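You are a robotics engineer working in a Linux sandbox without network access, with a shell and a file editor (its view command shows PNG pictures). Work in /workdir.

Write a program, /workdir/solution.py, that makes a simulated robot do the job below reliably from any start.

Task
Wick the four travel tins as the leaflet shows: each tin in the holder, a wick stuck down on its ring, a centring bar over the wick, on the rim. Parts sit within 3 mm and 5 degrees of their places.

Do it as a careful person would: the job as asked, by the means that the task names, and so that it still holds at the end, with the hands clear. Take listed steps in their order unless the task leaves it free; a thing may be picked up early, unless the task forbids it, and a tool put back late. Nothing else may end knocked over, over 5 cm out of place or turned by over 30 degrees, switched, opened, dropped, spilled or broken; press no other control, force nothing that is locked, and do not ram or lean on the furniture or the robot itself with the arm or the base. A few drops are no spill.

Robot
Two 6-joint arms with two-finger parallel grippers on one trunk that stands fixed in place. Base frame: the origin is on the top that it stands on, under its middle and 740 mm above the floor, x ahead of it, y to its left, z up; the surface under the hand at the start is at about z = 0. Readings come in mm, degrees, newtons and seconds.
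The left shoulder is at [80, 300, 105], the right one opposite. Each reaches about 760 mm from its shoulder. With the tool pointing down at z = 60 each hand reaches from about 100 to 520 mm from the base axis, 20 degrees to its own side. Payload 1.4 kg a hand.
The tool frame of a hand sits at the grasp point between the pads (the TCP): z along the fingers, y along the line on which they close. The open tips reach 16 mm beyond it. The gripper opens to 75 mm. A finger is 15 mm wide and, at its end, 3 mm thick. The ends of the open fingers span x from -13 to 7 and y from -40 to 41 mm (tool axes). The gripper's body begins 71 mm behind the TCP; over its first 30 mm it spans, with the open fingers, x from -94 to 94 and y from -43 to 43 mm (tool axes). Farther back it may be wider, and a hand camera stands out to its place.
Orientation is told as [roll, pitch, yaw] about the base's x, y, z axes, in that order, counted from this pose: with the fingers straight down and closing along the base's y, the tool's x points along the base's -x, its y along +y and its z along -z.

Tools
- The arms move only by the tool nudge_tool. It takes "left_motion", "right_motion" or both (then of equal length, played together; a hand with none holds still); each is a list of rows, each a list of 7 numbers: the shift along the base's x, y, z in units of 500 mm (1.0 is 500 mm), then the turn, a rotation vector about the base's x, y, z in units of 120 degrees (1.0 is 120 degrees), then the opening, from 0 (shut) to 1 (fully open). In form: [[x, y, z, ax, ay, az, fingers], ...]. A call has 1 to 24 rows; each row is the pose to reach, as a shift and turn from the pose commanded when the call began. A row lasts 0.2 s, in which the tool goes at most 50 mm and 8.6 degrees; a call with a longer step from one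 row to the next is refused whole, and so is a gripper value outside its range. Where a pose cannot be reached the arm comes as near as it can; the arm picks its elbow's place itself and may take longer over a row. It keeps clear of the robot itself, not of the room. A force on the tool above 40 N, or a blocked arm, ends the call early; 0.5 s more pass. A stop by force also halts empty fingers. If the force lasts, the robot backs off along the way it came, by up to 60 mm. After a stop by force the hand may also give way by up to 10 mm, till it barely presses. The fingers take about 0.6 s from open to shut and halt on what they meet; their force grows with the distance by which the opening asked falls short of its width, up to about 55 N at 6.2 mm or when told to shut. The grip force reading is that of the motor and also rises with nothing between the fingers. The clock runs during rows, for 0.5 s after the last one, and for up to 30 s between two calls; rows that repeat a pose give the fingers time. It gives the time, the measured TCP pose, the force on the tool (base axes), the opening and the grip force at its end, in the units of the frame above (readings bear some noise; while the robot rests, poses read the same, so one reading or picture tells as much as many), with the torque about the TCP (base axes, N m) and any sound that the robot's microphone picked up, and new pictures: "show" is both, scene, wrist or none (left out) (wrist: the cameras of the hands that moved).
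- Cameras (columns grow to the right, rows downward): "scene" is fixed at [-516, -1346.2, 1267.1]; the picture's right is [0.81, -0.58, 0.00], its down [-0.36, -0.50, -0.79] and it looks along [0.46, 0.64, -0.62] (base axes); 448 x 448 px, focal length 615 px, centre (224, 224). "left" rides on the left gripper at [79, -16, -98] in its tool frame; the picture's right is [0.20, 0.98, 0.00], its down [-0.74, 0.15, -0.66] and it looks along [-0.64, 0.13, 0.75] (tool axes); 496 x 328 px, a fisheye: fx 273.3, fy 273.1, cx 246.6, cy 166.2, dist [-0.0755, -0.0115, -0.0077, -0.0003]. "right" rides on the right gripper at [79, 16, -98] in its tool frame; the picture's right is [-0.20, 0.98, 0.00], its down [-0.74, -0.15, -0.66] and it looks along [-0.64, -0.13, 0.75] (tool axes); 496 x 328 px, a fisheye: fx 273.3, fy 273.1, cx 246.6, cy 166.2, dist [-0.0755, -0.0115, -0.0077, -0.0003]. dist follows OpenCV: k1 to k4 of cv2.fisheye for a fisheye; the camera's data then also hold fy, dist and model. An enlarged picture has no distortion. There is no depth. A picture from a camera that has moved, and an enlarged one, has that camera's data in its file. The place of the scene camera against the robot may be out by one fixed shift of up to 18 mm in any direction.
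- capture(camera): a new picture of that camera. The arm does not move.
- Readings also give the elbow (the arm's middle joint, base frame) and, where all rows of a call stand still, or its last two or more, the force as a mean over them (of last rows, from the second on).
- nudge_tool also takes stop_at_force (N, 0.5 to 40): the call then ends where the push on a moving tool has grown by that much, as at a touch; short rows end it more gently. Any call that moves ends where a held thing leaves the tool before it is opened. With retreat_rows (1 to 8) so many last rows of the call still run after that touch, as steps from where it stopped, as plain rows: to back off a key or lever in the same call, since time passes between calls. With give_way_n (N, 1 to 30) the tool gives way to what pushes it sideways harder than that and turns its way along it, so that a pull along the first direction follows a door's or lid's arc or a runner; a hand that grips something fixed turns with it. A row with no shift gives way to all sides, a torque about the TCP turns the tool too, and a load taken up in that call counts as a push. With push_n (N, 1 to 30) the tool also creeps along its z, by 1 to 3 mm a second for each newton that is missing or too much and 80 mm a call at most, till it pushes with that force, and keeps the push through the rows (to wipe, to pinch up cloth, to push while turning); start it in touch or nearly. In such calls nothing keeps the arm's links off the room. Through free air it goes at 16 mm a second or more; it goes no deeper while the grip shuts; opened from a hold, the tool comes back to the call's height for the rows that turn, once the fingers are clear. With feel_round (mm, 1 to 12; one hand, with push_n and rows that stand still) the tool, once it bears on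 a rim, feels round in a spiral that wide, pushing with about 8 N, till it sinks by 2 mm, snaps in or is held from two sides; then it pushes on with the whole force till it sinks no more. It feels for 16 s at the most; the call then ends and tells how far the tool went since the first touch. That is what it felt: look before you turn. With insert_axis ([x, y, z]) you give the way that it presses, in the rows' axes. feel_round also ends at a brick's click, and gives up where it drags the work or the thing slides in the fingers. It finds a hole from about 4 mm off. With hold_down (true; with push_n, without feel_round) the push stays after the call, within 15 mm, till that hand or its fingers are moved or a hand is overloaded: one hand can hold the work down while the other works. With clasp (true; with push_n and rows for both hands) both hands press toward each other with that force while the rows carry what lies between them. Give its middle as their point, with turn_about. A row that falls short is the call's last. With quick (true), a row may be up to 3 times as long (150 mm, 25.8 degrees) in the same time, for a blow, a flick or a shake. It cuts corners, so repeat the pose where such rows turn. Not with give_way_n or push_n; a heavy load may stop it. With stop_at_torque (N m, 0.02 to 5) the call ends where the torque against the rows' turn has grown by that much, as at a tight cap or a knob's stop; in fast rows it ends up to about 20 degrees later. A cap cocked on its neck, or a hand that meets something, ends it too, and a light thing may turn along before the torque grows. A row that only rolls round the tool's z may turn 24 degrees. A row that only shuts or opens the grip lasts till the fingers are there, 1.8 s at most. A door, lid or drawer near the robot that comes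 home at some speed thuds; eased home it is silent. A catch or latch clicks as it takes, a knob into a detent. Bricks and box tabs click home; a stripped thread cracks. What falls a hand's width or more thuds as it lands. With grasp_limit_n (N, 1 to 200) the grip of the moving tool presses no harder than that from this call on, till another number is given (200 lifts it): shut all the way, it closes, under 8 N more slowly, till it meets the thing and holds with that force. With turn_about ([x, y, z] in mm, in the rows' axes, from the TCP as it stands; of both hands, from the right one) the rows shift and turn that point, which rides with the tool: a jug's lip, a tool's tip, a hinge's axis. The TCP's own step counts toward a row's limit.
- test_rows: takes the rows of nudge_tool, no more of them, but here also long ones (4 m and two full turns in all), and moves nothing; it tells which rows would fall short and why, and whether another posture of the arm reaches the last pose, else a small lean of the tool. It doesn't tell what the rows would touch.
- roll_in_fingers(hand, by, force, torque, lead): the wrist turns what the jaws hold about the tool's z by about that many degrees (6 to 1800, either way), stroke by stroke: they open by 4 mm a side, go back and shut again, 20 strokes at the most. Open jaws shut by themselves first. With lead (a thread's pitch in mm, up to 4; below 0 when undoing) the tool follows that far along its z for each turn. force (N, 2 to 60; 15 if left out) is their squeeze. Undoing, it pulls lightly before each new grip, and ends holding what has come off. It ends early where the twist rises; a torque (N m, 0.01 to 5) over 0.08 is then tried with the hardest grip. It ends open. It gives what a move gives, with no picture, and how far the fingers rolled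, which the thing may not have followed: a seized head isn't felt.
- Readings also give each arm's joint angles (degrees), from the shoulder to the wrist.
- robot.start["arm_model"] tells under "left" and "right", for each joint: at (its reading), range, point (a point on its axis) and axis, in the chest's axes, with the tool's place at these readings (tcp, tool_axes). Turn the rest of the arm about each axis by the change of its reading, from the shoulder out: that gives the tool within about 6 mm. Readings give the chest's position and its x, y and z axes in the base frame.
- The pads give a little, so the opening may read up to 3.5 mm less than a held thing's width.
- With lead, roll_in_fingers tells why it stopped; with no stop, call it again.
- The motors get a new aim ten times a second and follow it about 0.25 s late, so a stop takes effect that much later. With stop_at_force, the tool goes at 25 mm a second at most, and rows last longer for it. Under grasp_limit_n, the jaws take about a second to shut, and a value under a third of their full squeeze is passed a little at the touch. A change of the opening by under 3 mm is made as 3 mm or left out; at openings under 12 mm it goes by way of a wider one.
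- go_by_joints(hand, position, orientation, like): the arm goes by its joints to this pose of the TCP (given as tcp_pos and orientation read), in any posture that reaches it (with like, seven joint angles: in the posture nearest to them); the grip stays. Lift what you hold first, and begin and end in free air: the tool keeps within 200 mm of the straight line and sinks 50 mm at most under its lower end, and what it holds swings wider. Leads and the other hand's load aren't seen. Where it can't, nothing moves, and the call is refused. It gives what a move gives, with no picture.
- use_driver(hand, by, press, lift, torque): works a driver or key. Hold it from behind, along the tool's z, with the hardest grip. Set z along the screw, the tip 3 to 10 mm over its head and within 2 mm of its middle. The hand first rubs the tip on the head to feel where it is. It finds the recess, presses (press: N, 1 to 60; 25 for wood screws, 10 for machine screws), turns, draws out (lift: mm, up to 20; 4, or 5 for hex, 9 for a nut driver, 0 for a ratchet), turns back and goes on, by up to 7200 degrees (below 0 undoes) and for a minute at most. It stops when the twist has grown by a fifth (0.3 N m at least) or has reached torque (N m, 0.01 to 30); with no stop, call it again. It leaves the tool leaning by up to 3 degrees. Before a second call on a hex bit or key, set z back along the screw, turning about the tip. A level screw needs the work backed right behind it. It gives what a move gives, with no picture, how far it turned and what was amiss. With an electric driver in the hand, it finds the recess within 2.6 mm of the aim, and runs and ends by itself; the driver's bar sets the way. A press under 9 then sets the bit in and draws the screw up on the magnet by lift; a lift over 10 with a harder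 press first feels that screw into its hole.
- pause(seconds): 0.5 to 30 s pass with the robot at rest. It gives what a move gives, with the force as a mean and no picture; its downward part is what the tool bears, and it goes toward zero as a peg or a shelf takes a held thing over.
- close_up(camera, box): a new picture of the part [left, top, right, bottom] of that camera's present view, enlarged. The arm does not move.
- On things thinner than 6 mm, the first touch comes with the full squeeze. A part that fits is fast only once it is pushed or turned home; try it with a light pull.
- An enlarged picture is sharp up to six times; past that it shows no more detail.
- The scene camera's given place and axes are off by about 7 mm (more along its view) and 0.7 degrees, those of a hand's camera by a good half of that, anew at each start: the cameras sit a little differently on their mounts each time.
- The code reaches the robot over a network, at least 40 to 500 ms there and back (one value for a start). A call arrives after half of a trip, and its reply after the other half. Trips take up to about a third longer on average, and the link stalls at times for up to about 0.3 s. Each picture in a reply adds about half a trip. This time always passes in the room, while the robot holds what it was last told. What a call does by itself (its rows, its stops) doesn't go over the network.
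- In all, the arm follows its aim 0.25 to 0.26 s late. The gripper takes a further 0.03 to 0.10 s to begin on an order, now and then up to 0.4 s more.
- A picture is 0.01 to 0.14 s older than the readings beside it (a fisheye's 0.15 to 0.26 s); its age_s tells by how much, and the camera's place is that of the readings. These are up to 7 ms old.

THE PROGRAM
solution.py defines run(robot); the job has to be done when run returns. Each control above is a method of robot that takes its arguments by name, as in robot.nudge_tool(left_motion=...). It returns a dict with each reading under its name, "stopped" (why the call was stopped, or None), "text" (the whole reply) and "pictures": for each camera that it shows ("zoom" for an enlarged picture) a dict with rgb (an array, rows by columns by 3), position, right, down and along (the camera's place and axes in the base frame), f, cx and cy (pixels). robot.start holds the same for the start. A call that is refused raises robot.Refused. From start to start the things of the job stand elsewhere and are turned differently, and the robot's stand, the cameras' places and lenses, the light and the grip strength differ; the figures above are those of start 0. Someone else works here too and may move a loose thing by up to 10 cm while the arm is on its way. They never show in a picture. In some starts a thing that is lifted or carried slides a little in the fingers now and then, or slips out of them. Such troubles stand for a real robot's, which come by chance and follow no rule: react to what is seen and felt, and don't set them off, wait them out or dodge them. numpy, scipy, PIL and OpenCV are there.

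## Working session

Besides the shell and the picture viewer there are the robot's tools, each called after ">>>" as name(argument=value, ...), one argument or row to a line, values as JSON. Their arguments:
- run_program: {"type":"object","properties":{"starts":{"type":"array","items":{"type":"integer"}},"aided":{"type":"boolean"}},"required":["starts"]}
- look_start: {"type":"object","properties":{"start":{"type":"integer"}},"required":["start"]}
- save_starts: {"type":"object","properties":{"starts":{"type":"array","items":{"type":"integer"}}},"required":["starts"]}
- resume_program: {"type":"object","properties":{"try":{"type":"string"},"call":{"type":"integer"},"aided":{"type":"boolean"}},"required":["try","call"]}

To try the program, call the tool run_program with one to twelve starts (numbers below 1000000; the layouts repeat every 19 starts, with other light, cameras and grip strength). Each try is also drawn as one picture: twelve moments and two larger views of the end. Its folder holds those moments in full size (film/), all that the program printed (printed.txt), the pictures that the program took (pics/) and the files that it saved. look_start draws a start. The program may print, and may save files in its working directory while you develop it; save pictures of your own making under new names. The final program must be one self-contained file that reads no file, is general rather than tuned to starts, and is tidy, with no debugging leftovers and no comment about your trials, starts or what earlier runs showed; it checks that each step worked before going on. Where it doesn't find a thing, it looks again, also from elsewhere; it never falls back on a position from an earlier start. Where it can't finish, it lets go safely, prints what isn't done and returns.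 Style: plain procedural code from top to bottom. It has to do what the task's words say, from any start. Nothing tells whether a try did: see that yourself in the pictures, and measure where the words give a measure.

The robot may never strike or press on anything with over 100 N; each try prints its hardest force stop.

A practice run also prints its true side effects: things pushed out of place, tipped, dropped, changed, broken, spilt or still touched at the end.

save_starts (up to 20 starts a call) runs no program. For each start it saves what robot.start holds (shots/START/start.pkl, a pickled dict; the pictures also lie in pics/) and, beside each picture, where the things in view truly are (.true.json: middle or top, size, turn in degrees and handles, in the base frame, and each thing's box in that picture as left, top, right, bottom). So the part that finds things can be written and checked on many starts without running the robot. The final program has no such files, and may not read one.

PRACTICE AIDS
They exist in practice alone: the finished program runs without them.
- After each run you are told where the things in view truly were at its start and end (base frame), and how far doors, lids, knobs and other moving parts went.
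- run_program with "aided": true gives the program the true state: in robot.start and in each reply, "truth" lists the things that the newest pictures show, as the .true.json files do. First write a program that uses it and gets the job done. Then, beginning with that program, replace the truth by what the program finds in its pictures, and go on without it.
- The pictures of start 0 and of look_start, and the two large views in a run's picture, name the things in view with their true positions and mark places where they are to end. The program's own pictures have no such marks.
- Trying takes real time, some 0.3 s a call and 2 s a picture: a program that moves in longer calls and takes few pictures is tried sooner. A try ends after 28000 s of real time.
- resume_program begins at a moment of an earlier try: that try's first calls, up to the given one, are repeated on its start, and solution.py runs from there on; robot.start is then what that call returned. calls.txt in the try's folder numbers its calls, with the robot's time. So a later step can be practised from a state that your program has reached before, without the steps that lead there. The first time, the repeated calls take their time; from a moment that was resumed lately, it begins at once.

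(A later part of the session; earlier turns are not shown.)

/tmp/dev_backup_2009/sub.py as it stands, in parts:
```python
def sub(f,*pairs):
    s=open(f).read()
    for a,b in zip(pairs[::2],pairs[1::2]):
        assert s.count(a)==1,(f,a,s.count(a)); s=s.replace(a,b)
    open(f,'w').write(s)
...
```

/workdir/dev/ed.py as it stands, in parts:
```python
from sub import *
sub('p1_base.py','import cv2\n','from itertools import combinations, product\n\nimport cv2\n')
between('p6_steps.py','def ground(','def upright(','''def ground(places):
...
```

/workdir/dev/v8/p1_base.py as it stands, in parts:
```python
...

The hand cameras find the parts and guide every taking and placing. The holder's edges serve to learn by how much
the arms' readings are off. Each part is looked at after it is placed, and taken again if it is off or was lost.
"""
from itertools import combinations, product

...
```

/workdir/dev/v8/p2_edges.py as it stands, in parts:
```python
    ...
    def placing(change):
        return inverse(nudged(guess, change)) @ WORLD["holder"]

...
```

```bash
cd /workdir/dev; cat p5_plan.py
```

```text
# ---------------------------------------------------------------- planning

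TURNS, TILTS = np.arange(0, 360, 15), np.array([-20, -10, 0, 6, 11, 17, 23, 29, 35, 40, 45])
LEANS = np.array([frame(rotation=turn([side, 0, 0])) @ tool_pose([0, 0, 0], 0, tilt)
                  for side in (-55, -40, -25, -12, 0, 12, 25, 40, 55) for tilt in range(-60, 61, 5)])
NO_WAY, DETOUR = 1000.0, 60.0


def hand_balls(hand, opening):
    """Balls (x, y, z, radius) in the tool's frame that the hand fills."""
    finger = [(2, 2, 13, 3), (-1, 3, 3, 6), (-5, 6, -10, 10), (-11, 10, -28, 17), (-18, 14, -48, 23), (-25, 15, -62, 27)]
    balls = [(x, side * (opening / 2 + y), z, radius) for x, y, z, radius in finger for side in (-1, 1)]
    balls += [(x, side * 18, -92, 31) for x in (-20, -65) for side in (-1, 1)]
    return np.array(balls + [(-44, 0, -135, 40), (-44, 0, -175, 45), (35, 0, -105, 25), (*ARMS[hand]["mount"][:2, 3], -105, 30)])


def leaning_balls(hand, opening):
    """The hand's balls with the room that it needs over the table when it leans far."""
    back = [(-88, side * 26, -58, 16) for side in (-1, 1)]
    return np.vstack([hand_balls(hand, opening), back]) * [1, 1, 1, 1.25]


def blocks_of(things):
    """What stands on the table, as rows of x, y, yaw, half length, half width, rounding and top."""
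    placed = [(WORLD["holder"], (45, 195, 0, HOLDER_TOP)), (WORLD["plate"], (100, 30, 0, PLATE_TOP))]
    placed += [(thing["pose"], block) for thing in things if not thing["fallen"] for block in KINDS[thing["kind"]]["blocks"]]
    blocks = [(*pose[:2, 3], bearing(pose[:, 0]), *block[:3], pose[2, 3] + block[3]) for pose, block in placed]
    for body in (body for thing in things if thing["fallen"] for body in bodies_of(thing)):
        middle, (length, width), yaw = cv2.minAreaRect(body[:, :2].astype(np.float32))
        blocks.append((*middle, yaw, length / 2, width / 2, 0, body[:, 2].max()))
    return blocks


def distances(points, blocks):
    """From each point to each block."""
    x, y, yaw, length, width, rounding, top = np.array(blocks).T
    east, north = points[..., :1] - x, points[..., 1:2] - y
    along = abs(east * np.cos(np.radians(yaw)) + north * np.sin(np.radians(yaw))) - length
    across = abs(north * np.cos(np.radians(yaw)) - east * np.sin(np.radians(yaw))) - width
    beside = np.hypot(np.maximum(along, 0), np.maximum(across, 0)) - rounding
    above = points[..., 2:] - top
    return np.hypot(np.maximum(beside, 0), np.maximum(above, 0)) + np.minimum(np.maximum(beside, above), 0)


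def map_clutter(views):
    """Note how far each place lies from what is neither bare table nor a part of the job."""
    grid, shares = top_view(views, 0, cell=5)
    known = distances(grid, blocks_of(WORLD["things"])).min(-1) < 14
    other = (shares[..., SEEN] - shares[..., GREEN] > 0.6) & ~known
    other = cv2.morphologyEx(other.astype(np.uint8), cv2.MORPH_OPEN, np.ones((11, 11), np.uint8)) > 0
    WORLD["clutter"] = 5 * (distance_transform_edt(~other) - distance_transform_edt(other))
    WORLD["seen"] = shares[..., SEEN]


def from_map(name, points):
    cells = (points[..., :2] - TABLE_MIDDLE + TABLE_HALF) / 5
    return map_coordinates(WORLD[name], np.moveaxis(cells, -1, 0), order=1, mode="nearest")


def crowding(hand, poses, balls, things):
    """For each tool pose a cost for coming near to anything, and the least clearance."""
    points = balls[:, :3] @ poses[:, :3, :3].transpose(0, 2, 1) + poses[:, None, :3, 3]
    other = HANDS[hand == "left"]
    robot = [(*base_of(hand)[:2], 0, 0, 0, 53, 135), (*base_of(other)[:2], 0, 0, 0, 65, 450),
             (*(base_of(hand) + base_of(other))[:2] / 2 - [60, 0], 0, 0, 0, 50, 600)]
    clear = (distances(points, blocks_of(things) + robot) - balls[:, 3:]).min(1)
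    beside = from_map("clutter", points) - balls[:, 3]
    clear = np.c_[clear, (beside + points[..., 2] / 2.7).min(1) - 3]
    cost = np.square(np.maximum(0, 20 - clear)).sum(1) / 8 + np.maximum(0, 25 - beside.min(1)) / 6
    return cost, clear.min(1)


def bottom(poses, balls):
    """For each tool pose, the height of the lowest point of these balls."""
    return (poses[:, 2, :3] @ balls[:, :3].T + poses[:, 2, 3:] - balls[:, 3]).min(1)


def pose_costs(hand, tools, shifts, opening, things):
    """A cost for each tool pose, by its joint limits and its clearance there and at some shifts from there."""
    poses = np.array([tools] * len(shifts))
    for row, shift in zip(poses, shifts):
        row[:, :3, 3] += shift
    angles, margin = posture(hand, poses.reshape(-1, 4, 4))
    cost, clear = crowding(hand, poses.reshape(-1, 4, 4), hand_balls(hand, opening), things)
    cost += np.square(np.maximum(0, 9 - margin)) / 2 + np.square(angles[:, 5] / 40) + NO_WAY * ((margin < 2) | (clear < 0))
    return cost.reshape(len(shifts), -1).max(0)


def grip_pose(kind, pose, turned, tilt):
    """The tool's pose on an upright thing. Unless in line with a bar, the fingers stay above its arms; on a wick, above its hub."""
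    tips = KINDS[kind]["tips"] + 13 * len(bar_over(kind, pose)) if turned % KINDS[kind]["period"] == 0 else ARM_TOP + 2
    pads = tips + 8 * np.cos(np.radians(tilt)) + 6 * abs(np.sin(np.radians(tilt)))
    return tool_pose(pose[:3, 3] + [0, 0, pads], bearing(pose[:, 0]) + turned, tilt) @ frame([0, 0, -8])


def backed_off(tool, by=52):
    return tool @ frame([0, 0, -by])


def staleness(hand, kind, tools):
    """For each tool pose, a cost for the times that this hand has gone for such a thing in about that way."""
    return sum(15 * (np.linalg.norm((tools - tool)[:, :3, 3], axis=1) < 25) * (tools[:, :3, 1] @ tool[:3, 1] > 0.7)
               for tool in ARMS[hand]["tried"][kind])


def grip_costs(hand, kind, pose, things, gap=0):
    """Costs of all turns and tilts of the tool on a thing at this pose, which is carried to or from a gap above it."""
    if np.linalg.norm(pose[:3, 3] - base_of(hand)) > 680:
        return np.full((len(TURNS), len(TILTS)), NO_WAY)
    tools = np.array([grip_pose(kind, pose, turned, tilt) for turned in TURNS for tilt in TILTS])
    shifts = [0, -52 * tools[:, :3, 2], [0, 0, max(gap, 12)]]
    costs = pose_costs(hand, tools, shifts, KINDS[kind]["opening"], things) + staleness(hand, kind, tools)
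    # Leaning far lengthens the reach, but there is room for that only over bare table.
    balls = leaning_balls(hand, KINDS[kind]["opening"])
    cramped = (pose[2, 3] > 4) | (bottom(tools, balls) < 5) | (crowding(hand, tools, balls, things)[1] < 3)
    costs += NO_WAY * (cramped & (tools[:, 2, 2] > -0.8))
    for neighbour in (thing for thing in things if thing["kind"] == kind == "wick"):
        apart = neighbour["pose"][:3, 3] - pose[:3, 3]
        costs += 25 * ((abs(tools[:, :3, 1] @ apart) < 20) & (np.linalg.norm(apart) < 70))
    for bar in bar_over(kind, pose):
        costs += 15 * np.square(tools[:, :3, 0] @ bar["pose"][:3, 0])
    return costs.reshape(len(TURNS), len(TILTS))


def best_grip(kind, taking, putting):
    """The cost, turn and tilt of the best grip for both taking a thing and putting it down, in any of its like turns."""
    like = range(0, len(TURNS), KINDS[kind]["period"] // 15)
    costs = taking + np.min([np.roll(putting, step, 0) for step in like], 0) + np.square((TILTS - KINDS[kind]["tilt"]) / 5)
    costs += 8 * (TURNS % KINDS[kind]["period"] > 0)[:, None]
    turned, tilt = np.unravel_index(costs.argmin(), costs.shape)
    return costs[turned, tilt], TURNS[turned], TILTS[tilt]


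def others(thing=None, index=None):
    """All things but this one and those in this pocket."""
    return [each for each in WORLD["things"] if each is not thing and (index is None or each["pocket"] != index)]


def seat(kind, index, holder=None):
    """The pose that a thing is to have in a pocket."""
    return (WORLD["holder"] if holder is None else holder) @ frame([0, (index - 1.5) * POCKET_PITCH, KINDS[kind]["seat"]])


def plan_transfer(kind, things, pockets):
    """Choose the next thing and its pocket. Gives the hand, the thing, the turn and tilt of the grip, and the pose and pocket to go to."""
    taking = [{hand: grip_costs(hand, kind, thing["pose"], others(thing)) for hand in HANDS} for thing in things]
    putting = [{hand: grip_costs(hand, kind, seat(kind, index), others(index=index), KINDS[kind]["gaps"][0]) for hand in HANDS}
               for index in pockets]
    plans = [[min((*best_grip(kind, source[hand], target[hand]), hand) for hand in HANDS) for target in putting] for source in taking]
    costs = np.array([[plan[0] for plan in row] for row in plans]) + [[10 * thing["failures"]] for thing in things]
    pairs = sorted(zip(*linear_sum_assignment(np.minimum(costs, 2 * DETOUR))), key=lambda pair: costs[pair])
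    for row, column in pairs:
        cost, turned, tilt, hand = plans[row][column]
        if cost > DETOUR and kind != "wick":
            detour = plan_detour(things[row], taking[row], putting[column])
            if detour[0] + DETOUR / 2 < min(cost, NO_WAY):
                return detour[1:]
        if cost < NO_WAY:
            return hand, things[row], turned, tilt, seat(kind, pockets[column]), pockets[column]
    return None


def plan_mending(thing):
    """The plan for taking hold of a thing that sits wrongly in its pocket, or None."""
    kind, index = thing["kind"], thing["pocket"]
    cost, turned, tilt, hand = min((*best_grip(kind, *(grip_costs(hand, kind, pose, others(index=index))
                                                       for pose in (thing["pose"], seat(kind, index)))), hand) for hand in HANDS)
    return (hand, thing, turned, tilt, seat(kind, index), index) if cost < NO_WAY else None


def free_places(thing, hands):
    """Poses on bare table for setting a thing down, those handiest to these hands first."""
    places = np.array([(x, y, 0.0) for x in range(100, 480, 20) for y in range(-600, 600, 20)])
    room = np.minimum(distances(places, blocks_of(others(thing))).min(1), from_map("clutter", places) - 20)
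    cost = sum(np.square((np.linalg.norm(places - base_of(hand), axis=1) - 310) / 60) for hand in hands)
    cost += np.square(np.maximum(0, 85 - room) / 10)
    cost += NO_WAY * ((room < 50) | (from_map("seen", places) < 0.9))
    poses = []
    while not poses or (cost.min() < NO_WAY and len(poses) < 3):
        place = places[cost.argmin()]
        poses.append(frame(place, turn([0, 0, bearing(place - base_of(hands[-1]))])))
        cost[np.linalg.norm(places - place, axis=1) < 70] = np.inf
    return poses


def plan_detour(thing, taking, putting):
    """The best plan for setting a thing down on the way, to be taken anew; its cost comes first."""
    kind, plans = thing["kind"], [(NO_WAY,)]
    for giver in (hand for hand in HANDS if taking[hand].min() < NO_WAY):
        taker = min(HANDS, key=lambda hand: best_grip(kind, 0, putting[hand])[0])
        for pose in free_places(thing, (giver, taker)):
            cost, turned, tilt = best_grip(kind, taking[giver], grip_costs(giver, kind, pose, others(thing), 40))
            cost += best_grip(kind, grip_costs(taker, kind, pose, others(thing)), putting[taker])[0]
            plans.append((cost, giver, thing, turned, tilt, pose, None))
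    return min(plans, key=lambda plan: plan[0])


def best_putting(hand, pose, index, gap):
    """Of the like turns of a pose, the one in which the hand can best put down what it holds."""
    thing = ARMS[hand]["held"]
    poses = np.array([pose @ frame(rotation=turn([0, 0, angle])) for angle in range(0, 360, KINDS[thing["kind"]]["period"])])
    tools = poses @ inverse(thing["grip"])
    costs = pose_costs(hand, tools, [0, -52 * tools[:, :3, 2], [0, 0, gap]], KINDS[thing["kind"]]["opening"], others(thing, index))
    if costs.min() > 1.5 * NO_WAY:
        raise Setback(f"the {thing['kind']} cannot be put down as it is held")
    return poses[costs.argmin()]


def release_costs(hand, kind, holds):
    """For each hold on a thing and each lean of the tool, a cost for setting a thing down so, and the tool's height for it."""
    ups = LEANS[:, 2, :3]
    body = np.vstack(KINDS[kind]["bodies"]) @ holds[:, :3, :3].transpose(0, 2, 1) + holds[:, None, :3, 3]
    touching = -(body @ ups.T).min(1)
    heights = np.maximum(touching, -bottom(LEANS, leaning_balls(hand, KINDS[kind]["opening"])))
    lean = np.degrees(np.arccos(np.clip(holds[:, :3, 2] @ ups.T, -1, 1)))
    if kind == "bar":
        lean += np.maximum(0, abs(holds[:, :3, 0] @ ups.T) - 0.2) * lean
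    return 20 * lean / SHAPES[kind]["topples"] + np.square((heights - touching) / 4) + 25 * (1 + ups[:, 2]), heights


def plan_righting(thing):
    """The hand, its opening and the tool's pose for taking a fallen thing so that it can be stood up, or None."""
    kind, plans = thing["kind"], []
    tools = thing["pose"] @ np.array([pads @ tool_pose([0, 0, 0], turned, sign * tilt) @ frame([0, 0, -depth])
                                      for pads, depth, turns, least, most in SHAPES[kind]["holds"]
                                      for turned in turns for tilt in range(least, most + 1, 10) for sign in (-1, 1)])
    tools = tools[(tools[:, 2, 2] < -0.6) & (abs(tools[:, 2, 1]) < 0.8)]
    for hand, opening in product(HANDS if len(tools) else (), SHAPES[kind]["openings"]):
        balls = leaning_balls(hand, opening)
        tips = balls[:2, :3] @ tools[:, :3, :3].transpose(0, 2, 1) + tools[:, None, :3, 3]
        rise = np.maximum(0, (ground(tips) + 3.5 - tips[..., 2]).max(1))
        raised = np.array([shifted(tool, [0, 0, min(by, 5)]) for tool, by in zip(tools, rise)])
        costs = pose_costs(hand, raised, [0, -52 * tools[:, :3, 2]], opening, others(thing)) / 2 + staleness(hand, kind, raised)
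        costs += NO_WAY * (bottom(raised, balls) < -0.5) + np.minimum(rise, 5) + 40 * np.square(tools[:, 2, 1]) + 25 * (1 + tools[:, 2, 2])
        costs += release_costs(hand, kind, np.linalg.inv(raised) @ thing["pose"])[0].min(1) + 3 * (KINDS[kind]["opening"] - opening)
        plans.append((costs.min(), hand, opening, raised[costs.argmin()]))
    plans = [plan for plan in plans if plan[0] < NO_WAY / 2]
    return min(plans, key=lambda plan: plan[0])[1:] if plans else None


def best_release(hand):
    """The tool's pose for setting the held thing down on bare table: upright, or else nearly, its top not away from the arm."""
    thing = ARMS[hand]["held"]
    kind, plans = thing["kind"], []
    (costs,), (heights,) = release_costs(hand, kind, thing["grip"][None])
    places = free_places(thing, [hand])
    for lean in np.argsort(costs)[:12]:
        offset = apply(LEANS[lean] @ thing["grip"], middle_of(kind))
        tools = np.array([place @ frame(rotation=turn([0, 0, heading])) @ shifted(LEANS[lean], [*-offset[:2], heights[lean]])
                          for place in places for heading in TURNS])
        total = costs[lean] + pose_costs(hand, tools, [0, -52 * tools[:, :3, 2], [0, 0, 50]], KINDS[kind]["opening"], others(thing))
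        total += 40 * np.maximum(0, ((tools @ thing["grip"])[:, :3, 2] * unit(tools[:, :3, 3] - base_of(hand)))[:, :2].sum(1))
        plans.append((total.min(), tools[total.argmin()]))
    return min(plans, key=lambda plan: plan[0])[1]


def outlooks_round(place):
    """The hand whose camera can best see a place from all sides, and up to four poses for that."""
    rounds = []
    headings, tilts = np.array(list(product(TURNS, (-5, 5, 15, 25, 40)))).T
    tools = np.array([tool_pose([*place[:2], 15], heading, tilt) @ frame([40, 0, -160]) for heading, tilt in zip(headings, tilts)])
    for hand in HANDS:
        costs = pose_costs(hand, tools, [0], 75, others()) + np.square((tilts - 8) / 7)
        chosen, total = [], 0
        while len(chosen) < 4 and costs.min() < NO_WAY:
            chosen.append(costs.argmin())
            total += costs.min()
            costs = costs + np.maximum(0, 75 - abs(wrap(headings - headings[chosen[-1]])))
        outlooks = sorted(tools[chosen], key=lambda tool: posture(hand, tool)[0][0, 5])
        total += NO_WAY * (4 - len(chosen)) + 20 * ARMS[hand]["parked"] + np.linalg.norm(place - base_of(hand)) / 3
        rounds.append((total, hand, outlooks))
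    return min(rounds, key=lambda each: each[0])[1:]


def swing(hand, angles):
    """Go to these joint readings, turning all joints evenly."""
    start = read_angles(hand)
    poses = forward(hand, np.linspace(start, angles, 9))[0]
    steps = np.array([difference(*pair) for pair in zip(poses[1:], poses)])
    count = 8 * max(np.linalg.norm(steps[:, :3], axis=1).max() / 36, np.linalg.norm(steps[:, 3:], axis=1).max() / 7)
    follow(hand, forward(hand, np.linspace(start, angles, int(count) + 2)[1:])[0])


def drawn_in(hand, pose, height, pull):
    """Joint readings for a pose that is raised to a height and pulled towards the middle of the arm's reach."""
    out = (pose[:3, 3] - base_of(hand)) * [1, 1, 0]
    shift = unit(out) * np.clip(270 - np.linalg.norm(out), -pull, pull) + [0, 0, max(0, height - pose[2, 3])]
    limits = ARMS[hand]["range"]
    return np.clip(posture(hand, shifted(pose, shift))[0][0], limits[:, 0] + 2.5, limits[:, 1] - 2.5)


def travel(hand, goal):
    """Go to a pose by the best of several routes over what stands on the table."""
    arm = ARMS[hand]
    arm["parked"] = False
    balls = hand_balls(hand, WORLD["now"][hand + "_opening"])
    if arm["held"]:
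        load = apply(arm["held"]["grip"], np.vstack(KINDS[arm["held"]["kind"]]["bodies"]))
        balls = np.vstack([balls, np.c_[load, np.ones(len(load))]])
    start, end = read_angles(hand), drawn_in(hand, goal, 0, 0)
    note("travel", float(np.linalg.norm((true_poses(hand, end[None], arm["errors"])[0] - goal)[:3, 3])))
    if np.linalg.norm((true_poses(hand, end[None], arm["errors"])[0] - goal)[:3, 3]) > 40:
        raise Setback(f"the {hand} hand does not reach its goal")
    routes = [[start, end]]
    for height in (0, 105, 150, 205):
        first, last = ([drawn_in(hand, pose, height, pull) for pull in (0, 50, 150)] for pose in (true_pose(hand), goal))
        routes += [[start, a, *corner, b, end] for a in first for b in last
                   for corner in ([], [np.r_[a[0], b[1:]]], [np.r_[b[0], a[1:]]])]

    def route_cost(route):
        counts = [int(abs(b - a).max() / 2.5) + 2 for a, b in zip(route, route[1:])]
        angles = np.vstack([np.linspace(a, b, count) for a, b, count in zip(route, route[1:], counts)])
        poses = true_poses(hand, angles, arm["errors"])
        cost, clear = crowding(hand, poses, balls, others(arm["held"]))
        cost += np.square(np.maximum(0, 48 - bottom(poses, balls))) / 8 + np.maximum(0, 38 - angles[:, 2]) + 200 * (clear < 4)
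        steps = np.linalg.norm(np.diff(poses[:, :3, 3], axis=0), axis=1) + np.linalg.norm(np.diff(poses[:, :3, 0], axis=0), axis=1) * 80
        return steps @ (2 + cost[1:]) + 60 * len(route)

    for angles in min(routes, key=route_cost)[1:]:
        if abs(angles - read_angles(hand)).max() > 1:
            swing(hand, angles)
        if abs(angles - read_angles(hand)).max() > 15:
            raise Setback(f"the {hand} arm was held up on its way")
```

```bash
cd /workdir/dev; export OMP_NUM_THREADS=1 OPENBLAS_NUM_THREADS=1
python3 - <<'E'
from sub import *
sub("p1_base.py", '''The hand cameras find the parts and guide every taking and placing. The holder's edges serve to learn by how much
the arms' readings are off. Each part is looked at after it is placed, and taken again if it is off or was lost.
"""''', '''The hand cameras find the parts and guide every taking and placing. The holder's edges serve to learn by how much
the arms' readings are off. Each part is looked at after it is placed, and taken again if it is off or was lost.
Each wick is pressed down before its bar goes on, and once more when all bars are in place.
"""''')
E
mkdir -p v9; cp p[0-9]_*.py v9/; sh build_final.sh; python3 unused.py; grep -n 'note(\|WORLD\["hand"\]' ../solution.py; wc ../solution.py; cp ../solution.py v9/solution.py; cat p2_edges.py p3_find.py
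```

```text
unused top run
shadows tool_pose tilt
shadows wrap angle
shadows set_up_arm side
shadows camera_rates k
shadows between angle
shadows between k
shadows pixels x
shadows pixels z
shadows pixels angle
shadows rays angle
shadows circle angle
shadows cylinder z
shadows hand_mask side
shadows hand_mask z
shadows hand_mask x
shadows find_edges k
shadows find_fingertips x
shadows top_view k
shadows stencil x
shadows flank_edges side
shadows tip_edge side
shadows tip_edge angle
shadows box z
shadows is_solid z
shadows outlines z
shadows accounted_for z
shadows find_lying angle
shadows hand_balls side
shadows hand_balls z
shadows hand_balls x
shadows leaning_balls side
shadows distances x
shadows grip_pose tilt
shadows grip_costs tilt
shadows best_grip tilt
shadows plan_transfer tilt
shadows plan_mending tilt
shadows free_places x
shadows plan_detour tilt
shadows best_putting angle
shadows plan_righting depth
shadows plan_righting tilt
shadows outlooks_round tilt
shadows about_base side
shadows about_base angle
shadows about_base tilt
shadows take tilt
shadows stick_down depth
shadows inspect angle
shadows transfer tilt
shadows reach_above_bar tilt
shadows press_home tilt
shadows find_again tilt
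151 2035
  2034  12590 100502 ../solution.py


# ---------------------------------------------------------------- fitting shapes to edges

# How an edge shows: colour weights, and whether it is a step down outwards or any step.
WOOD_EDGE = (0.8, 0.2, 0.0, "down")
HOLE_EDGE = (-0.8, -0.2, 0.0, "down")
RIM_EDGE = (0.0, 0.2, 0.8, "down")
LIGHT_EDGE = (0.33, 0.33, 0.33, "down")
DARK_EDGE = (-0.33, -0.33, -0.33, "down")
ORANGE_EDGE = (0.7, -0.9, 0.0, "down")
ANY_EDGE = (1.0, 1.0, 1.0, "any")


def circle(centre, radius, count, look_as):
    angle = (np.arange(count) + 0.5) * 2 * np.pi / count
    outward = np.c_[np.cos(angle), np.sin(angle), np.zeros(count)]
    return centre + radius * outward, np.cross([0, 0, 1], outward), look_as


def line(start, end, count, look_as):
    start, end = np.array(start, float), np.array(end, float)
    share = (np.arange(count)[:, None] + 0.5) / count
    return start + share * (end - start), np.tile(unit(end - start), (count, 1)), look_as


def rectangle(half_x, half_y, height, spacing, look_as):
    corners = np.array([[half_x, -half_y, height], [half_x, half_y, height], [-half_x, half_y, height], [-half_x, -half_y, height]])
    return [line(a, b, int(np.linalg.norm(b - a) / spacing), look_as) for a, b in zip(corners, np.roll(corners, -1, 0))]


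def only(edge, keep):
    return edge[0][keep], edge[1][keep], edge[2]


def outline_mask(view, bodies, grow=3):
    """Mask of the picture's parts that these convex sets of points cover."""
    mask = np.zeros(view["rgb"].shape[:2], np.uint8)
    for body in bodies:
        points = apply(inverse(view["camera"]), body)
        if points[:, 2].max() > 10:
            places = np.clip(pixels(view, points), -3000, 3000)
            cv2.fillConvexPoly(mask, cv2.convexHull(np.round(places - 0.5).astype(np.int32)), 1)
    return cv2.dilate(mask, np.ones((2 * grow + 1, 2 * grow + 1), np.uint8)) > 0


def cylinder(radius, low, high, count=16):
    return np.vstack([circle([0, 0, z], radius, count, None)[0] for z in (low, high)])


def hand_mask(view):
    """Where the hand's own fingers and body, or the lens's rim, hide the room."""
    hand = view["hand"]
    tool = view["camera"] @ inverse(ARMS[hand]["mount"])
    half = view["opening"] / 2
    sections = [(16, -3, 6.5, 3), (-4, -13, 7.5, 8), (-30, -30, 9, 21), (-52, -45, 10, 32), (-71, -58, 10, 32)]
    bodies = []
    for side in (-1, 1):
        rings = [[(x, side * (half + y), z) for x in (back, front) for y in (0, thick)] for z, back, front, thick in sections]
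        bodies += [apply(tool, a + b) for a, b in zip(rings, rings[1:])]
    bodies += [apply(tool, [(x, y, z) for x in (-60, 15) for y in (edge, edge + 20) for z in (-69, -95)]) for edge in range(-60, 60, 20)]
    mask = outline_mask(view, bodies, int(round(view["f"] / 130)))
    if view.get("model") == "fisheye":
        rows, columns = np.indices(mask.shape)
        mask |= np.hypot(columns - view["cx"], rows - view["cy"]) > 246
    return mask


def joined(edges):
    """The points, tangents and looks of all these edges."""
    looks = [edge[2] for edge in edges for _ in edge[0]]
    return np.vstack([edge[0] for edge in edges]), np.vstack([edge[1] for edge in edges]), looks


def edges_in_picture(view, points, tangents):
    """For edge points in the camera's frame, their places and the directions along and across the edge."""
    places = pixels(view, points)
    along = unit(pixels(view, points + 0.1 * tangents) - places)
    return places, along, along[..., ::-1] * [-1, 1]


def colours_at(image, places):
    return np.stack([sample(image[..., channel], places) for channel in range(3)], -1)


def edge_strength(steps, looks):
    """How well colour steps, in one row for each edge point, fit the edges' looks."""
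    weights, any_step = np.array([each[:3] for each in looks]), np.array([each[3] == "any" for each in looks])
    return np.where(any_step[:, None], np.linalg.norm(steps, axis=-1) / 1.7, (steps * weights[:, None]).sum(-1))


def rough_fits(view, edges, poses, blur):
    """How near the edges come to those of the blurred picture, at each of many poses in the camera's frame."""
    points, tangents, looks = joined(edges)
    turns = poses[:, :3, :3].transpose(0, 2, 1)
    places, _, outward = edges_in_picture(view, points @ turns + poses[:, None, :3, 3], tangents @ turns)
    image = cv2.GaussianBlur(view["image"], (0, 0), blur)
    steps = colours_at(image, places - blur * outward) - colours_at(image, places + blur * outward)
    return np.tanh(abs(edge_strength(steps.transpose(1, 0, 2), looks)) / (0.25 * image.mean())).mean(0)


def find_edges(view, points, tangents, looks, reach, hidden):
    """For each model point (in the camera's frame), the picture's edge nearest across it."""
    places, along, outward = edges_in_picture(view, points, tangents)
    offsets = np.arange(-reach - 2, reach + 2.01, 0.5)
    grid = places[:, None] + outward[:, None] * offsets[:, None]
    profile = sum(colours_at(view["image"], grid + k * along[:, None]) for k in (-1.2, 0, 1.2)) / 3
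    response = edge_strength(profile[:, 2:-6] - profile[:, 6:-2], looks)
    offsets = offsets[4:-4]
    peak = np.zeros(response.shape, bool)
    peak[:, 1:-1] = (response[:, 1:-1] >= response[:, :-2]) & (response[:, 1:-1] > response[:, 2:])
    peak &= sample(hidden.astype(np.uint8), grid[:, 4:-4]) == 0
    best = np.clip(np.where(peak, response * np.exp(-0.7 * (offsets / reach) ** 2), 0).argmax(1), 1, len(offsets) - 2)
    rows = np.arange(len(points))
    before, at, after = (response[rows, best + k] for k in (-1, 0, 1))
    offset = offsets[best] + 0.25 * np.clip((before - after) / np.minimum(before - 2 * at + after, -1e-6), -1, 1)
    visible = in_picture(view, places, 4) & (points[:, 2] > 10) & (sample(hidden.astype(np.uint8), places) == 0)
    found = visible & peak[rows, best] & (at > 2 + 0.04 * profile.mean((1, 2)))
    return places + outward * offset[:, None], outward, found, visible


def fit_shape(view, edges, placing, spread, reaches, hidden, start=None, noise=1.2):
    """Find the parameters with which placing(parameters) puts the edges, in the camera's frame, on those of the picture.

    spread is the parameters' covariance beforehand. Gives the parameters, the information that the picture adds,
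    the number of edge points that agree and their share of the visible ones."""
    points, tangents, looks = joined(edges)
    prior = np.linalg.inv(spread)
    values = np.zeros(len(prior)) if start is None else np.array(start, float)
    for reach in reaches:
        pose = placing(values)
        targets, outward, found, visible = find_edges(view, apply(pose, points), tangents @ pose[:3, :3].T, looks, reach, hidden)

        def misses(values):
            return ((pixels(view, apply(placing(values), points[found])) - targets[found]) * outward[found]).sum(1)

        rates = np.array([misses(values + step) - misses(values) for step in 0.01 * np.eye(len(values))]).T / 0.01
        for scale in (reach / 2, reach / 3, reach / 4, reach / 5):
            miss = misses(values)
            weight = 1 / (1 + (miss / max(scale, 0.5)) ** 2) ** 2 / noise ** 2
            information = rates.T @ (rates * weight[:, None])
            values = values - np.linalg.solve(information + prior, rates.T @ (weight * miss) + prior @ values)
    agree = int((np.abs(misses(values)) < max(0.8, 0.3 * view["f"] / np.linalg.norm(placing(values)[:3, 3]))).sum())
    return values, information, agree, agree / max(visible.sum(), 1)


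def pocket(index):
    """Middle of a pocket, on the table's level."""
    return apply(WORLD["holder"], [0, (index - 1.5) * POCKET_PITCH, 0])


def holder_edges():
    edges = rectangle(45, 195, HOLDER_TOP, 6, WOOD_EDGE)
    edges += [circle([32 * a, 182 * b, HOLDER_TOP + 0.3], 3.9, 8, ANY_EDGE) for a in (-1, 1) for b in (-1, 1)]
    for index in range(4):
        if not in_pocket(index):
            edges.append(circle([0, (index - 1.5) * POCKET_PITCH, HOLDER_TOP], POCKET_RADIUS, 40, HOLE_EDGE))
    return edges


def update_camera(view):
    view["camera"] = model_cameras(view["hand"], [view], ARMS[view["hand"]]["errors"])[0]


def learn_from(view, change, spread):
    """Learn the arm's errors from a view whose camera was found off by a change, with this covariance."""
    sighting = {"angles": view["angles"], "read": view["read"], "camera": nudged(view["camera"], change), "spread": spread}
    ARMS[view["hand"]]["views"].append(sighting)
    calibrate(view["hand"])
    update_camera(view)


def sight_holder(view):
    """Find the holder's edges in a view and learn from them. Gives its pose as seen from there, or None."""
    hand = view["hand"]
    update_camera(view)
    hidden = hand_mask(view) | outline_mask(view, [body for thing in WORLD["things"] for body in bodies_of(thing)])
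    rates = camera_rates(hand, [view])[1][0]
    spread = rates @ ARMS[hand]["spread"] @ rates.T + np.diag(VIEW_SCATTER ** 2)
    guess = view["camera"]

    def placing(change):
        return inverse(nudged(guess, change)) @ WORLD["holder"]

    doubt = view["f"] * (np.radians(np.sqrt(np.trace(spread[3:, 3:]))) + np.sqrt(np.trace(spread[:3, :3])) / 300)
    reaches = [reach for reach in (24, 16, 10) if reach < 3 * doubt] + [6, 4, 3, 2, 2]
    starts = np.random.default_rng(0).multivariate_normal(np.zeros(6), spread, int(min(doubt // 2, 14)))
    fits = [fit_shape(view, holder_edges(), placing, spread, reaches, hidden, start) for start in [None, *starts]]
    change, information, agree, share = max(fits, key=lambda fit: fit[2])
    if share < 0.65 or agree < (130 if doubt > 10 else 50):
        return None
    own_spread = np.linalg.inv(information + 1e-4 * np.eye(6))
    own_change = own_spread @ (information + np.linalg.inv(spread)) @ change
    learn_from(view, own_change, own_spread)
    return view["camera"] @ placing(change)


def find_fingertips(hand, views):
    """Where the open fingers' tips lie in the camera's frame, from the mean of several pictures."""
    view, mount = views[0], ARMS[hand]["nominal mount"]
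    mean = np.mean([each["rgb"] for each in views], 0).max(2).astype(np.float32)
    places = []
    for tip in apply(inverse(mount), fingertips()):
        corner = (pixels(view, tip) - [32, 28]).astype(int)
        patch = cv2.resize(mean[corner[1]:corner[1] + 72, corner[0]:corner[0] + 64], None, fx=6, fy=6, interpolation=cv2.INTER_CUBIC)
        threshold = np.percentile(patch, [8, 45]).mean()
        for _ in range(2):
            _, labels, stats, _ = cv2.connectedComponentsWithStats((patch < threshold).astype(np.uint8))
            rows, columns = np.nonzero(labels == 1 + stats[1:, 4].argmax())
            top = rows < rows.min() + 15
            x, y = int(columns[top].mean()), int(rows[top].mean())
            threshold = np.percentile(patch[max(0, y - 36):y + 48, max(0, x - 36):x + 36], [8, 65]).mean()
        places.append(corner + (np.array([columns[top].mean(), rows[top].mean()]) + 0.5) / 6)
    ways = rays(view, places)
    across = mount[:3, :3].T @ [0, 2 * FINGERTIP[1], 0]
    lengths, miss = np.linalg.lstsq(np.c_[-ways[0], ways[1]], across, rcond=None)[:2]
    tips = ways * lengths[:, None]
    if miss[0] < 1.5 ** 2 and np.linalg.norm(apply(mount, tips) - fingertips(), axis=1).max() < 20:
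        ARMS[hand]["tips"] = tips


# ---------------------------------------------------------------- finding things by colour

GREEN, GREY, WARM, REDNESS, LIGHT, SEEN = range(6)
TABLE_MIDDLE, TABLE_HALF = (300, 0), (440, 840)


def learn_table_colour(hand, views):
    colours = np.vstack([view["image"][~hand_mask(view)][::7] for view in views])
    green = (colours[:, 1] > 1.1 * colours[:, 0]) & (colours[:, 1] > colours[:, 2]) & (colours[:, 1] > 25)
    ARMS[hand]["table colour"] = np.median(colours[green], 0)


def against_table(view):
    """The logarithms of a picture's colours over the table's."""
    return np.log((view["image"] + 3) / (ARMS[view["hand"]]["table colour"] + 3))


def colour_classes(view):
    """Layers for the colours and the brightness, told against the table's, and for what the hand does not hide."""
    if "classes" not in view:
        logs = against_table(view)
        light = logs[..., 1]
        red, blue = logs[..., 0] - light, logs[..., 2] - light
        seen = ~hand_mask(view)
        lit = logs.max(-1) > -0.55
        grey = (red < 0.53) & (blue > -0.21)
        layers = [(red < 0.17) & (light > -1.0), (red >= 0.17) & grey & lit, (red >= 0.17) & ~grey & lit,
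                  np.clip(red, 0, 1) * lit, np.clip((light + 1) / 2.5, 0, 1), 1]
        view["classes"] = np.stack([layer * seen * 255 for layer in layers], -1).astype(np.uint8)
    return view["classes"]


def top_view(views, height, cell=2):
    """The places of a level grid, and the share of each colour that the views show there."""
    axes = [np.arange(centre - span, centre + span + 1, cell) for centre, span in zip(TABLE_MIDDLE, TABLE_HALF)]
    grid = np.stack(np.meshgrid(*axes, [height], indexing="ij"), -1)[:, :, 0].astype(np.float32)
    shares = np.zeros((*grid.shape[:2], 6), np.float32)
    for view in views:
        points = apply(inverse(view["camera"]), grid)
        places = (pixels(view, points) - 0.5).astype(np.float32)
        distance = np.linalg.norm(points, axis=-1)
        weight = (300 / distance) ** 5 * (points[..., 2] > 0.4 * distance)
        classes = colour_classes(view)
        shares += np.dstack([cv2.remap(classes[..., k:k + 3].copy(), places, None, cv2.INTER_LINEAR) for k in (0, 3)]) * weight[..., None] / 255
    return grid, shares / (shares[..., SEEN:] + 0.002)


def stencil(half_length, half_width, yaw, cell, round_ends=False):
    """A turned rectangle, or a disc, that sums to one."""
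    reach = int(np.hypot(half_length, half_width) / cell) + 1
    x, y = np.mgrid[-reach:reach + 1, -reach:reach + 1] * cell
    along, across = turn([0, 0, -yaw])[:2, :2] @ [x.ravel(), y.ravel()]
    inside = half_length - np.hypot(along, across) if round_ends else np.minimum(half_length - abs(along), half_width - abs(across))
    return np.clip(inside / cell + 0.5, 0, 1).reshape(x.shape).astype(np.float32)


def best_places(grid, scores, least, apart):
    """Poses at the peaks of score maps, one map for each yaw, the best first."""
    yaws = list(scores)
    stack = np.array([scores[yaw] for yaw in yaws])
    score, found = stack.max(0), []
    while score.max() > least and len(found) < 12:
        peak = np.unravel_index(score.argmax(), score.shape)
        found.append((float(score[peak]), frame([*grid[peak][:2], 0], turn([0, 0, yaws[stack[:, peak[0], peak[1]].argmax()]]))))
        score = np.where(np.linalg.norm(grid - grid[peak], axis=-1) < apart, 0, score)
    return found


def shape_means(shares, inside, outside, size, band, yaw, cell, round_ends=False):
    """At each place the mean of some layers within a shape, and of others in a band round it."""
    near, far = (stencil(size[0] + width, size[1] + width, yaw, cell, round_ends) for width in band)
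    kernels = stencil(*size, yaw, cell, round_ends), far - np.pad(near, (len(far) - len(near)) // 2)
    means = []
    for layers, kernel in zip((inside, outside), kernels):
        part, seen = (cv2.filter2D(shares[..., chosen].sum(-1), -1, kernel / kernel.sum(), borderType=cv2.BORDER_CONSTANT)
                      for chosen in (layers, [SEEN]))
        means.append(part / np.maximum(seen, 0.75))
    return np.array(means)


def spot_holder(views):
    grid, shares = top_view(views, HOLDER_TOP, cell=5)
    scores = {yaw: shape_means(shares, [GREY, WARM], [GREEN], (195, 45), (6, 26), yaw, 5).prod(0) for yaw in range(0, 180, 2)}
    return best_places(grid, scores, 0.5, 200)


def spot_tins(views):
    grid, shares = top_view(views, TIN_HEIGHT)
    score = shape_means(shares, [GREY], [GREEN, WARM], (27, 27), (4, 12), 0, 2, True).prod(0)
    return best_places(grid, {0: score}, 0.62, 50)


def spot_bars(views):
    grid, shares = top_view(views, 10)
    on_table = cv2.blur(shares[..., GREEN], (70, 70)) > 0.15
    scores = {}
    for yaw in range(0, 180, 6):
        bar, around = shape_means(shares, [REDNESS], [REDNESS], (34, 6), (5, 11), yaw, 2)
        scores[yaw] = (bar - around) * (bar > 0.5) * on_table
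    return best_places(grid, scores, 0.38, 45)


def spot_plate(views):
    grid, shares = top_view(views, PLATE_TOP, cell=4)
    scores = {yaw: shape_means(shares, [GREY, WARM], [GREEN], (98, 28), (4, 12), yaw, 4).prod(0) for yaw in range(0, 180, 3)}
    return best_places(grid, scores, 0.62, 150)


def spot_wicks(views):
    grid, shares = top_view(views, PLATE_TOP + 1)
    tab, around = shape_means(shares, [LIGHT], [LIGHT], (6, 6), (3, 8), 0, 2, True)
    on_plate = shape_means(shares, [GREY, WARM], [GREY, WARM], (6, 6), (3, 8), 0, 2, True).prod(0)
    on_plate *= (abs(apply(inverse(WORLD["plate"]), grid)[..., :2]) < (92, 22)).all(-1)
    return best_places(grid, {0: (around - tab) * 5 * on_plate ** 4}, 0.22, 25)
python3.13: No module named pyflakes
```

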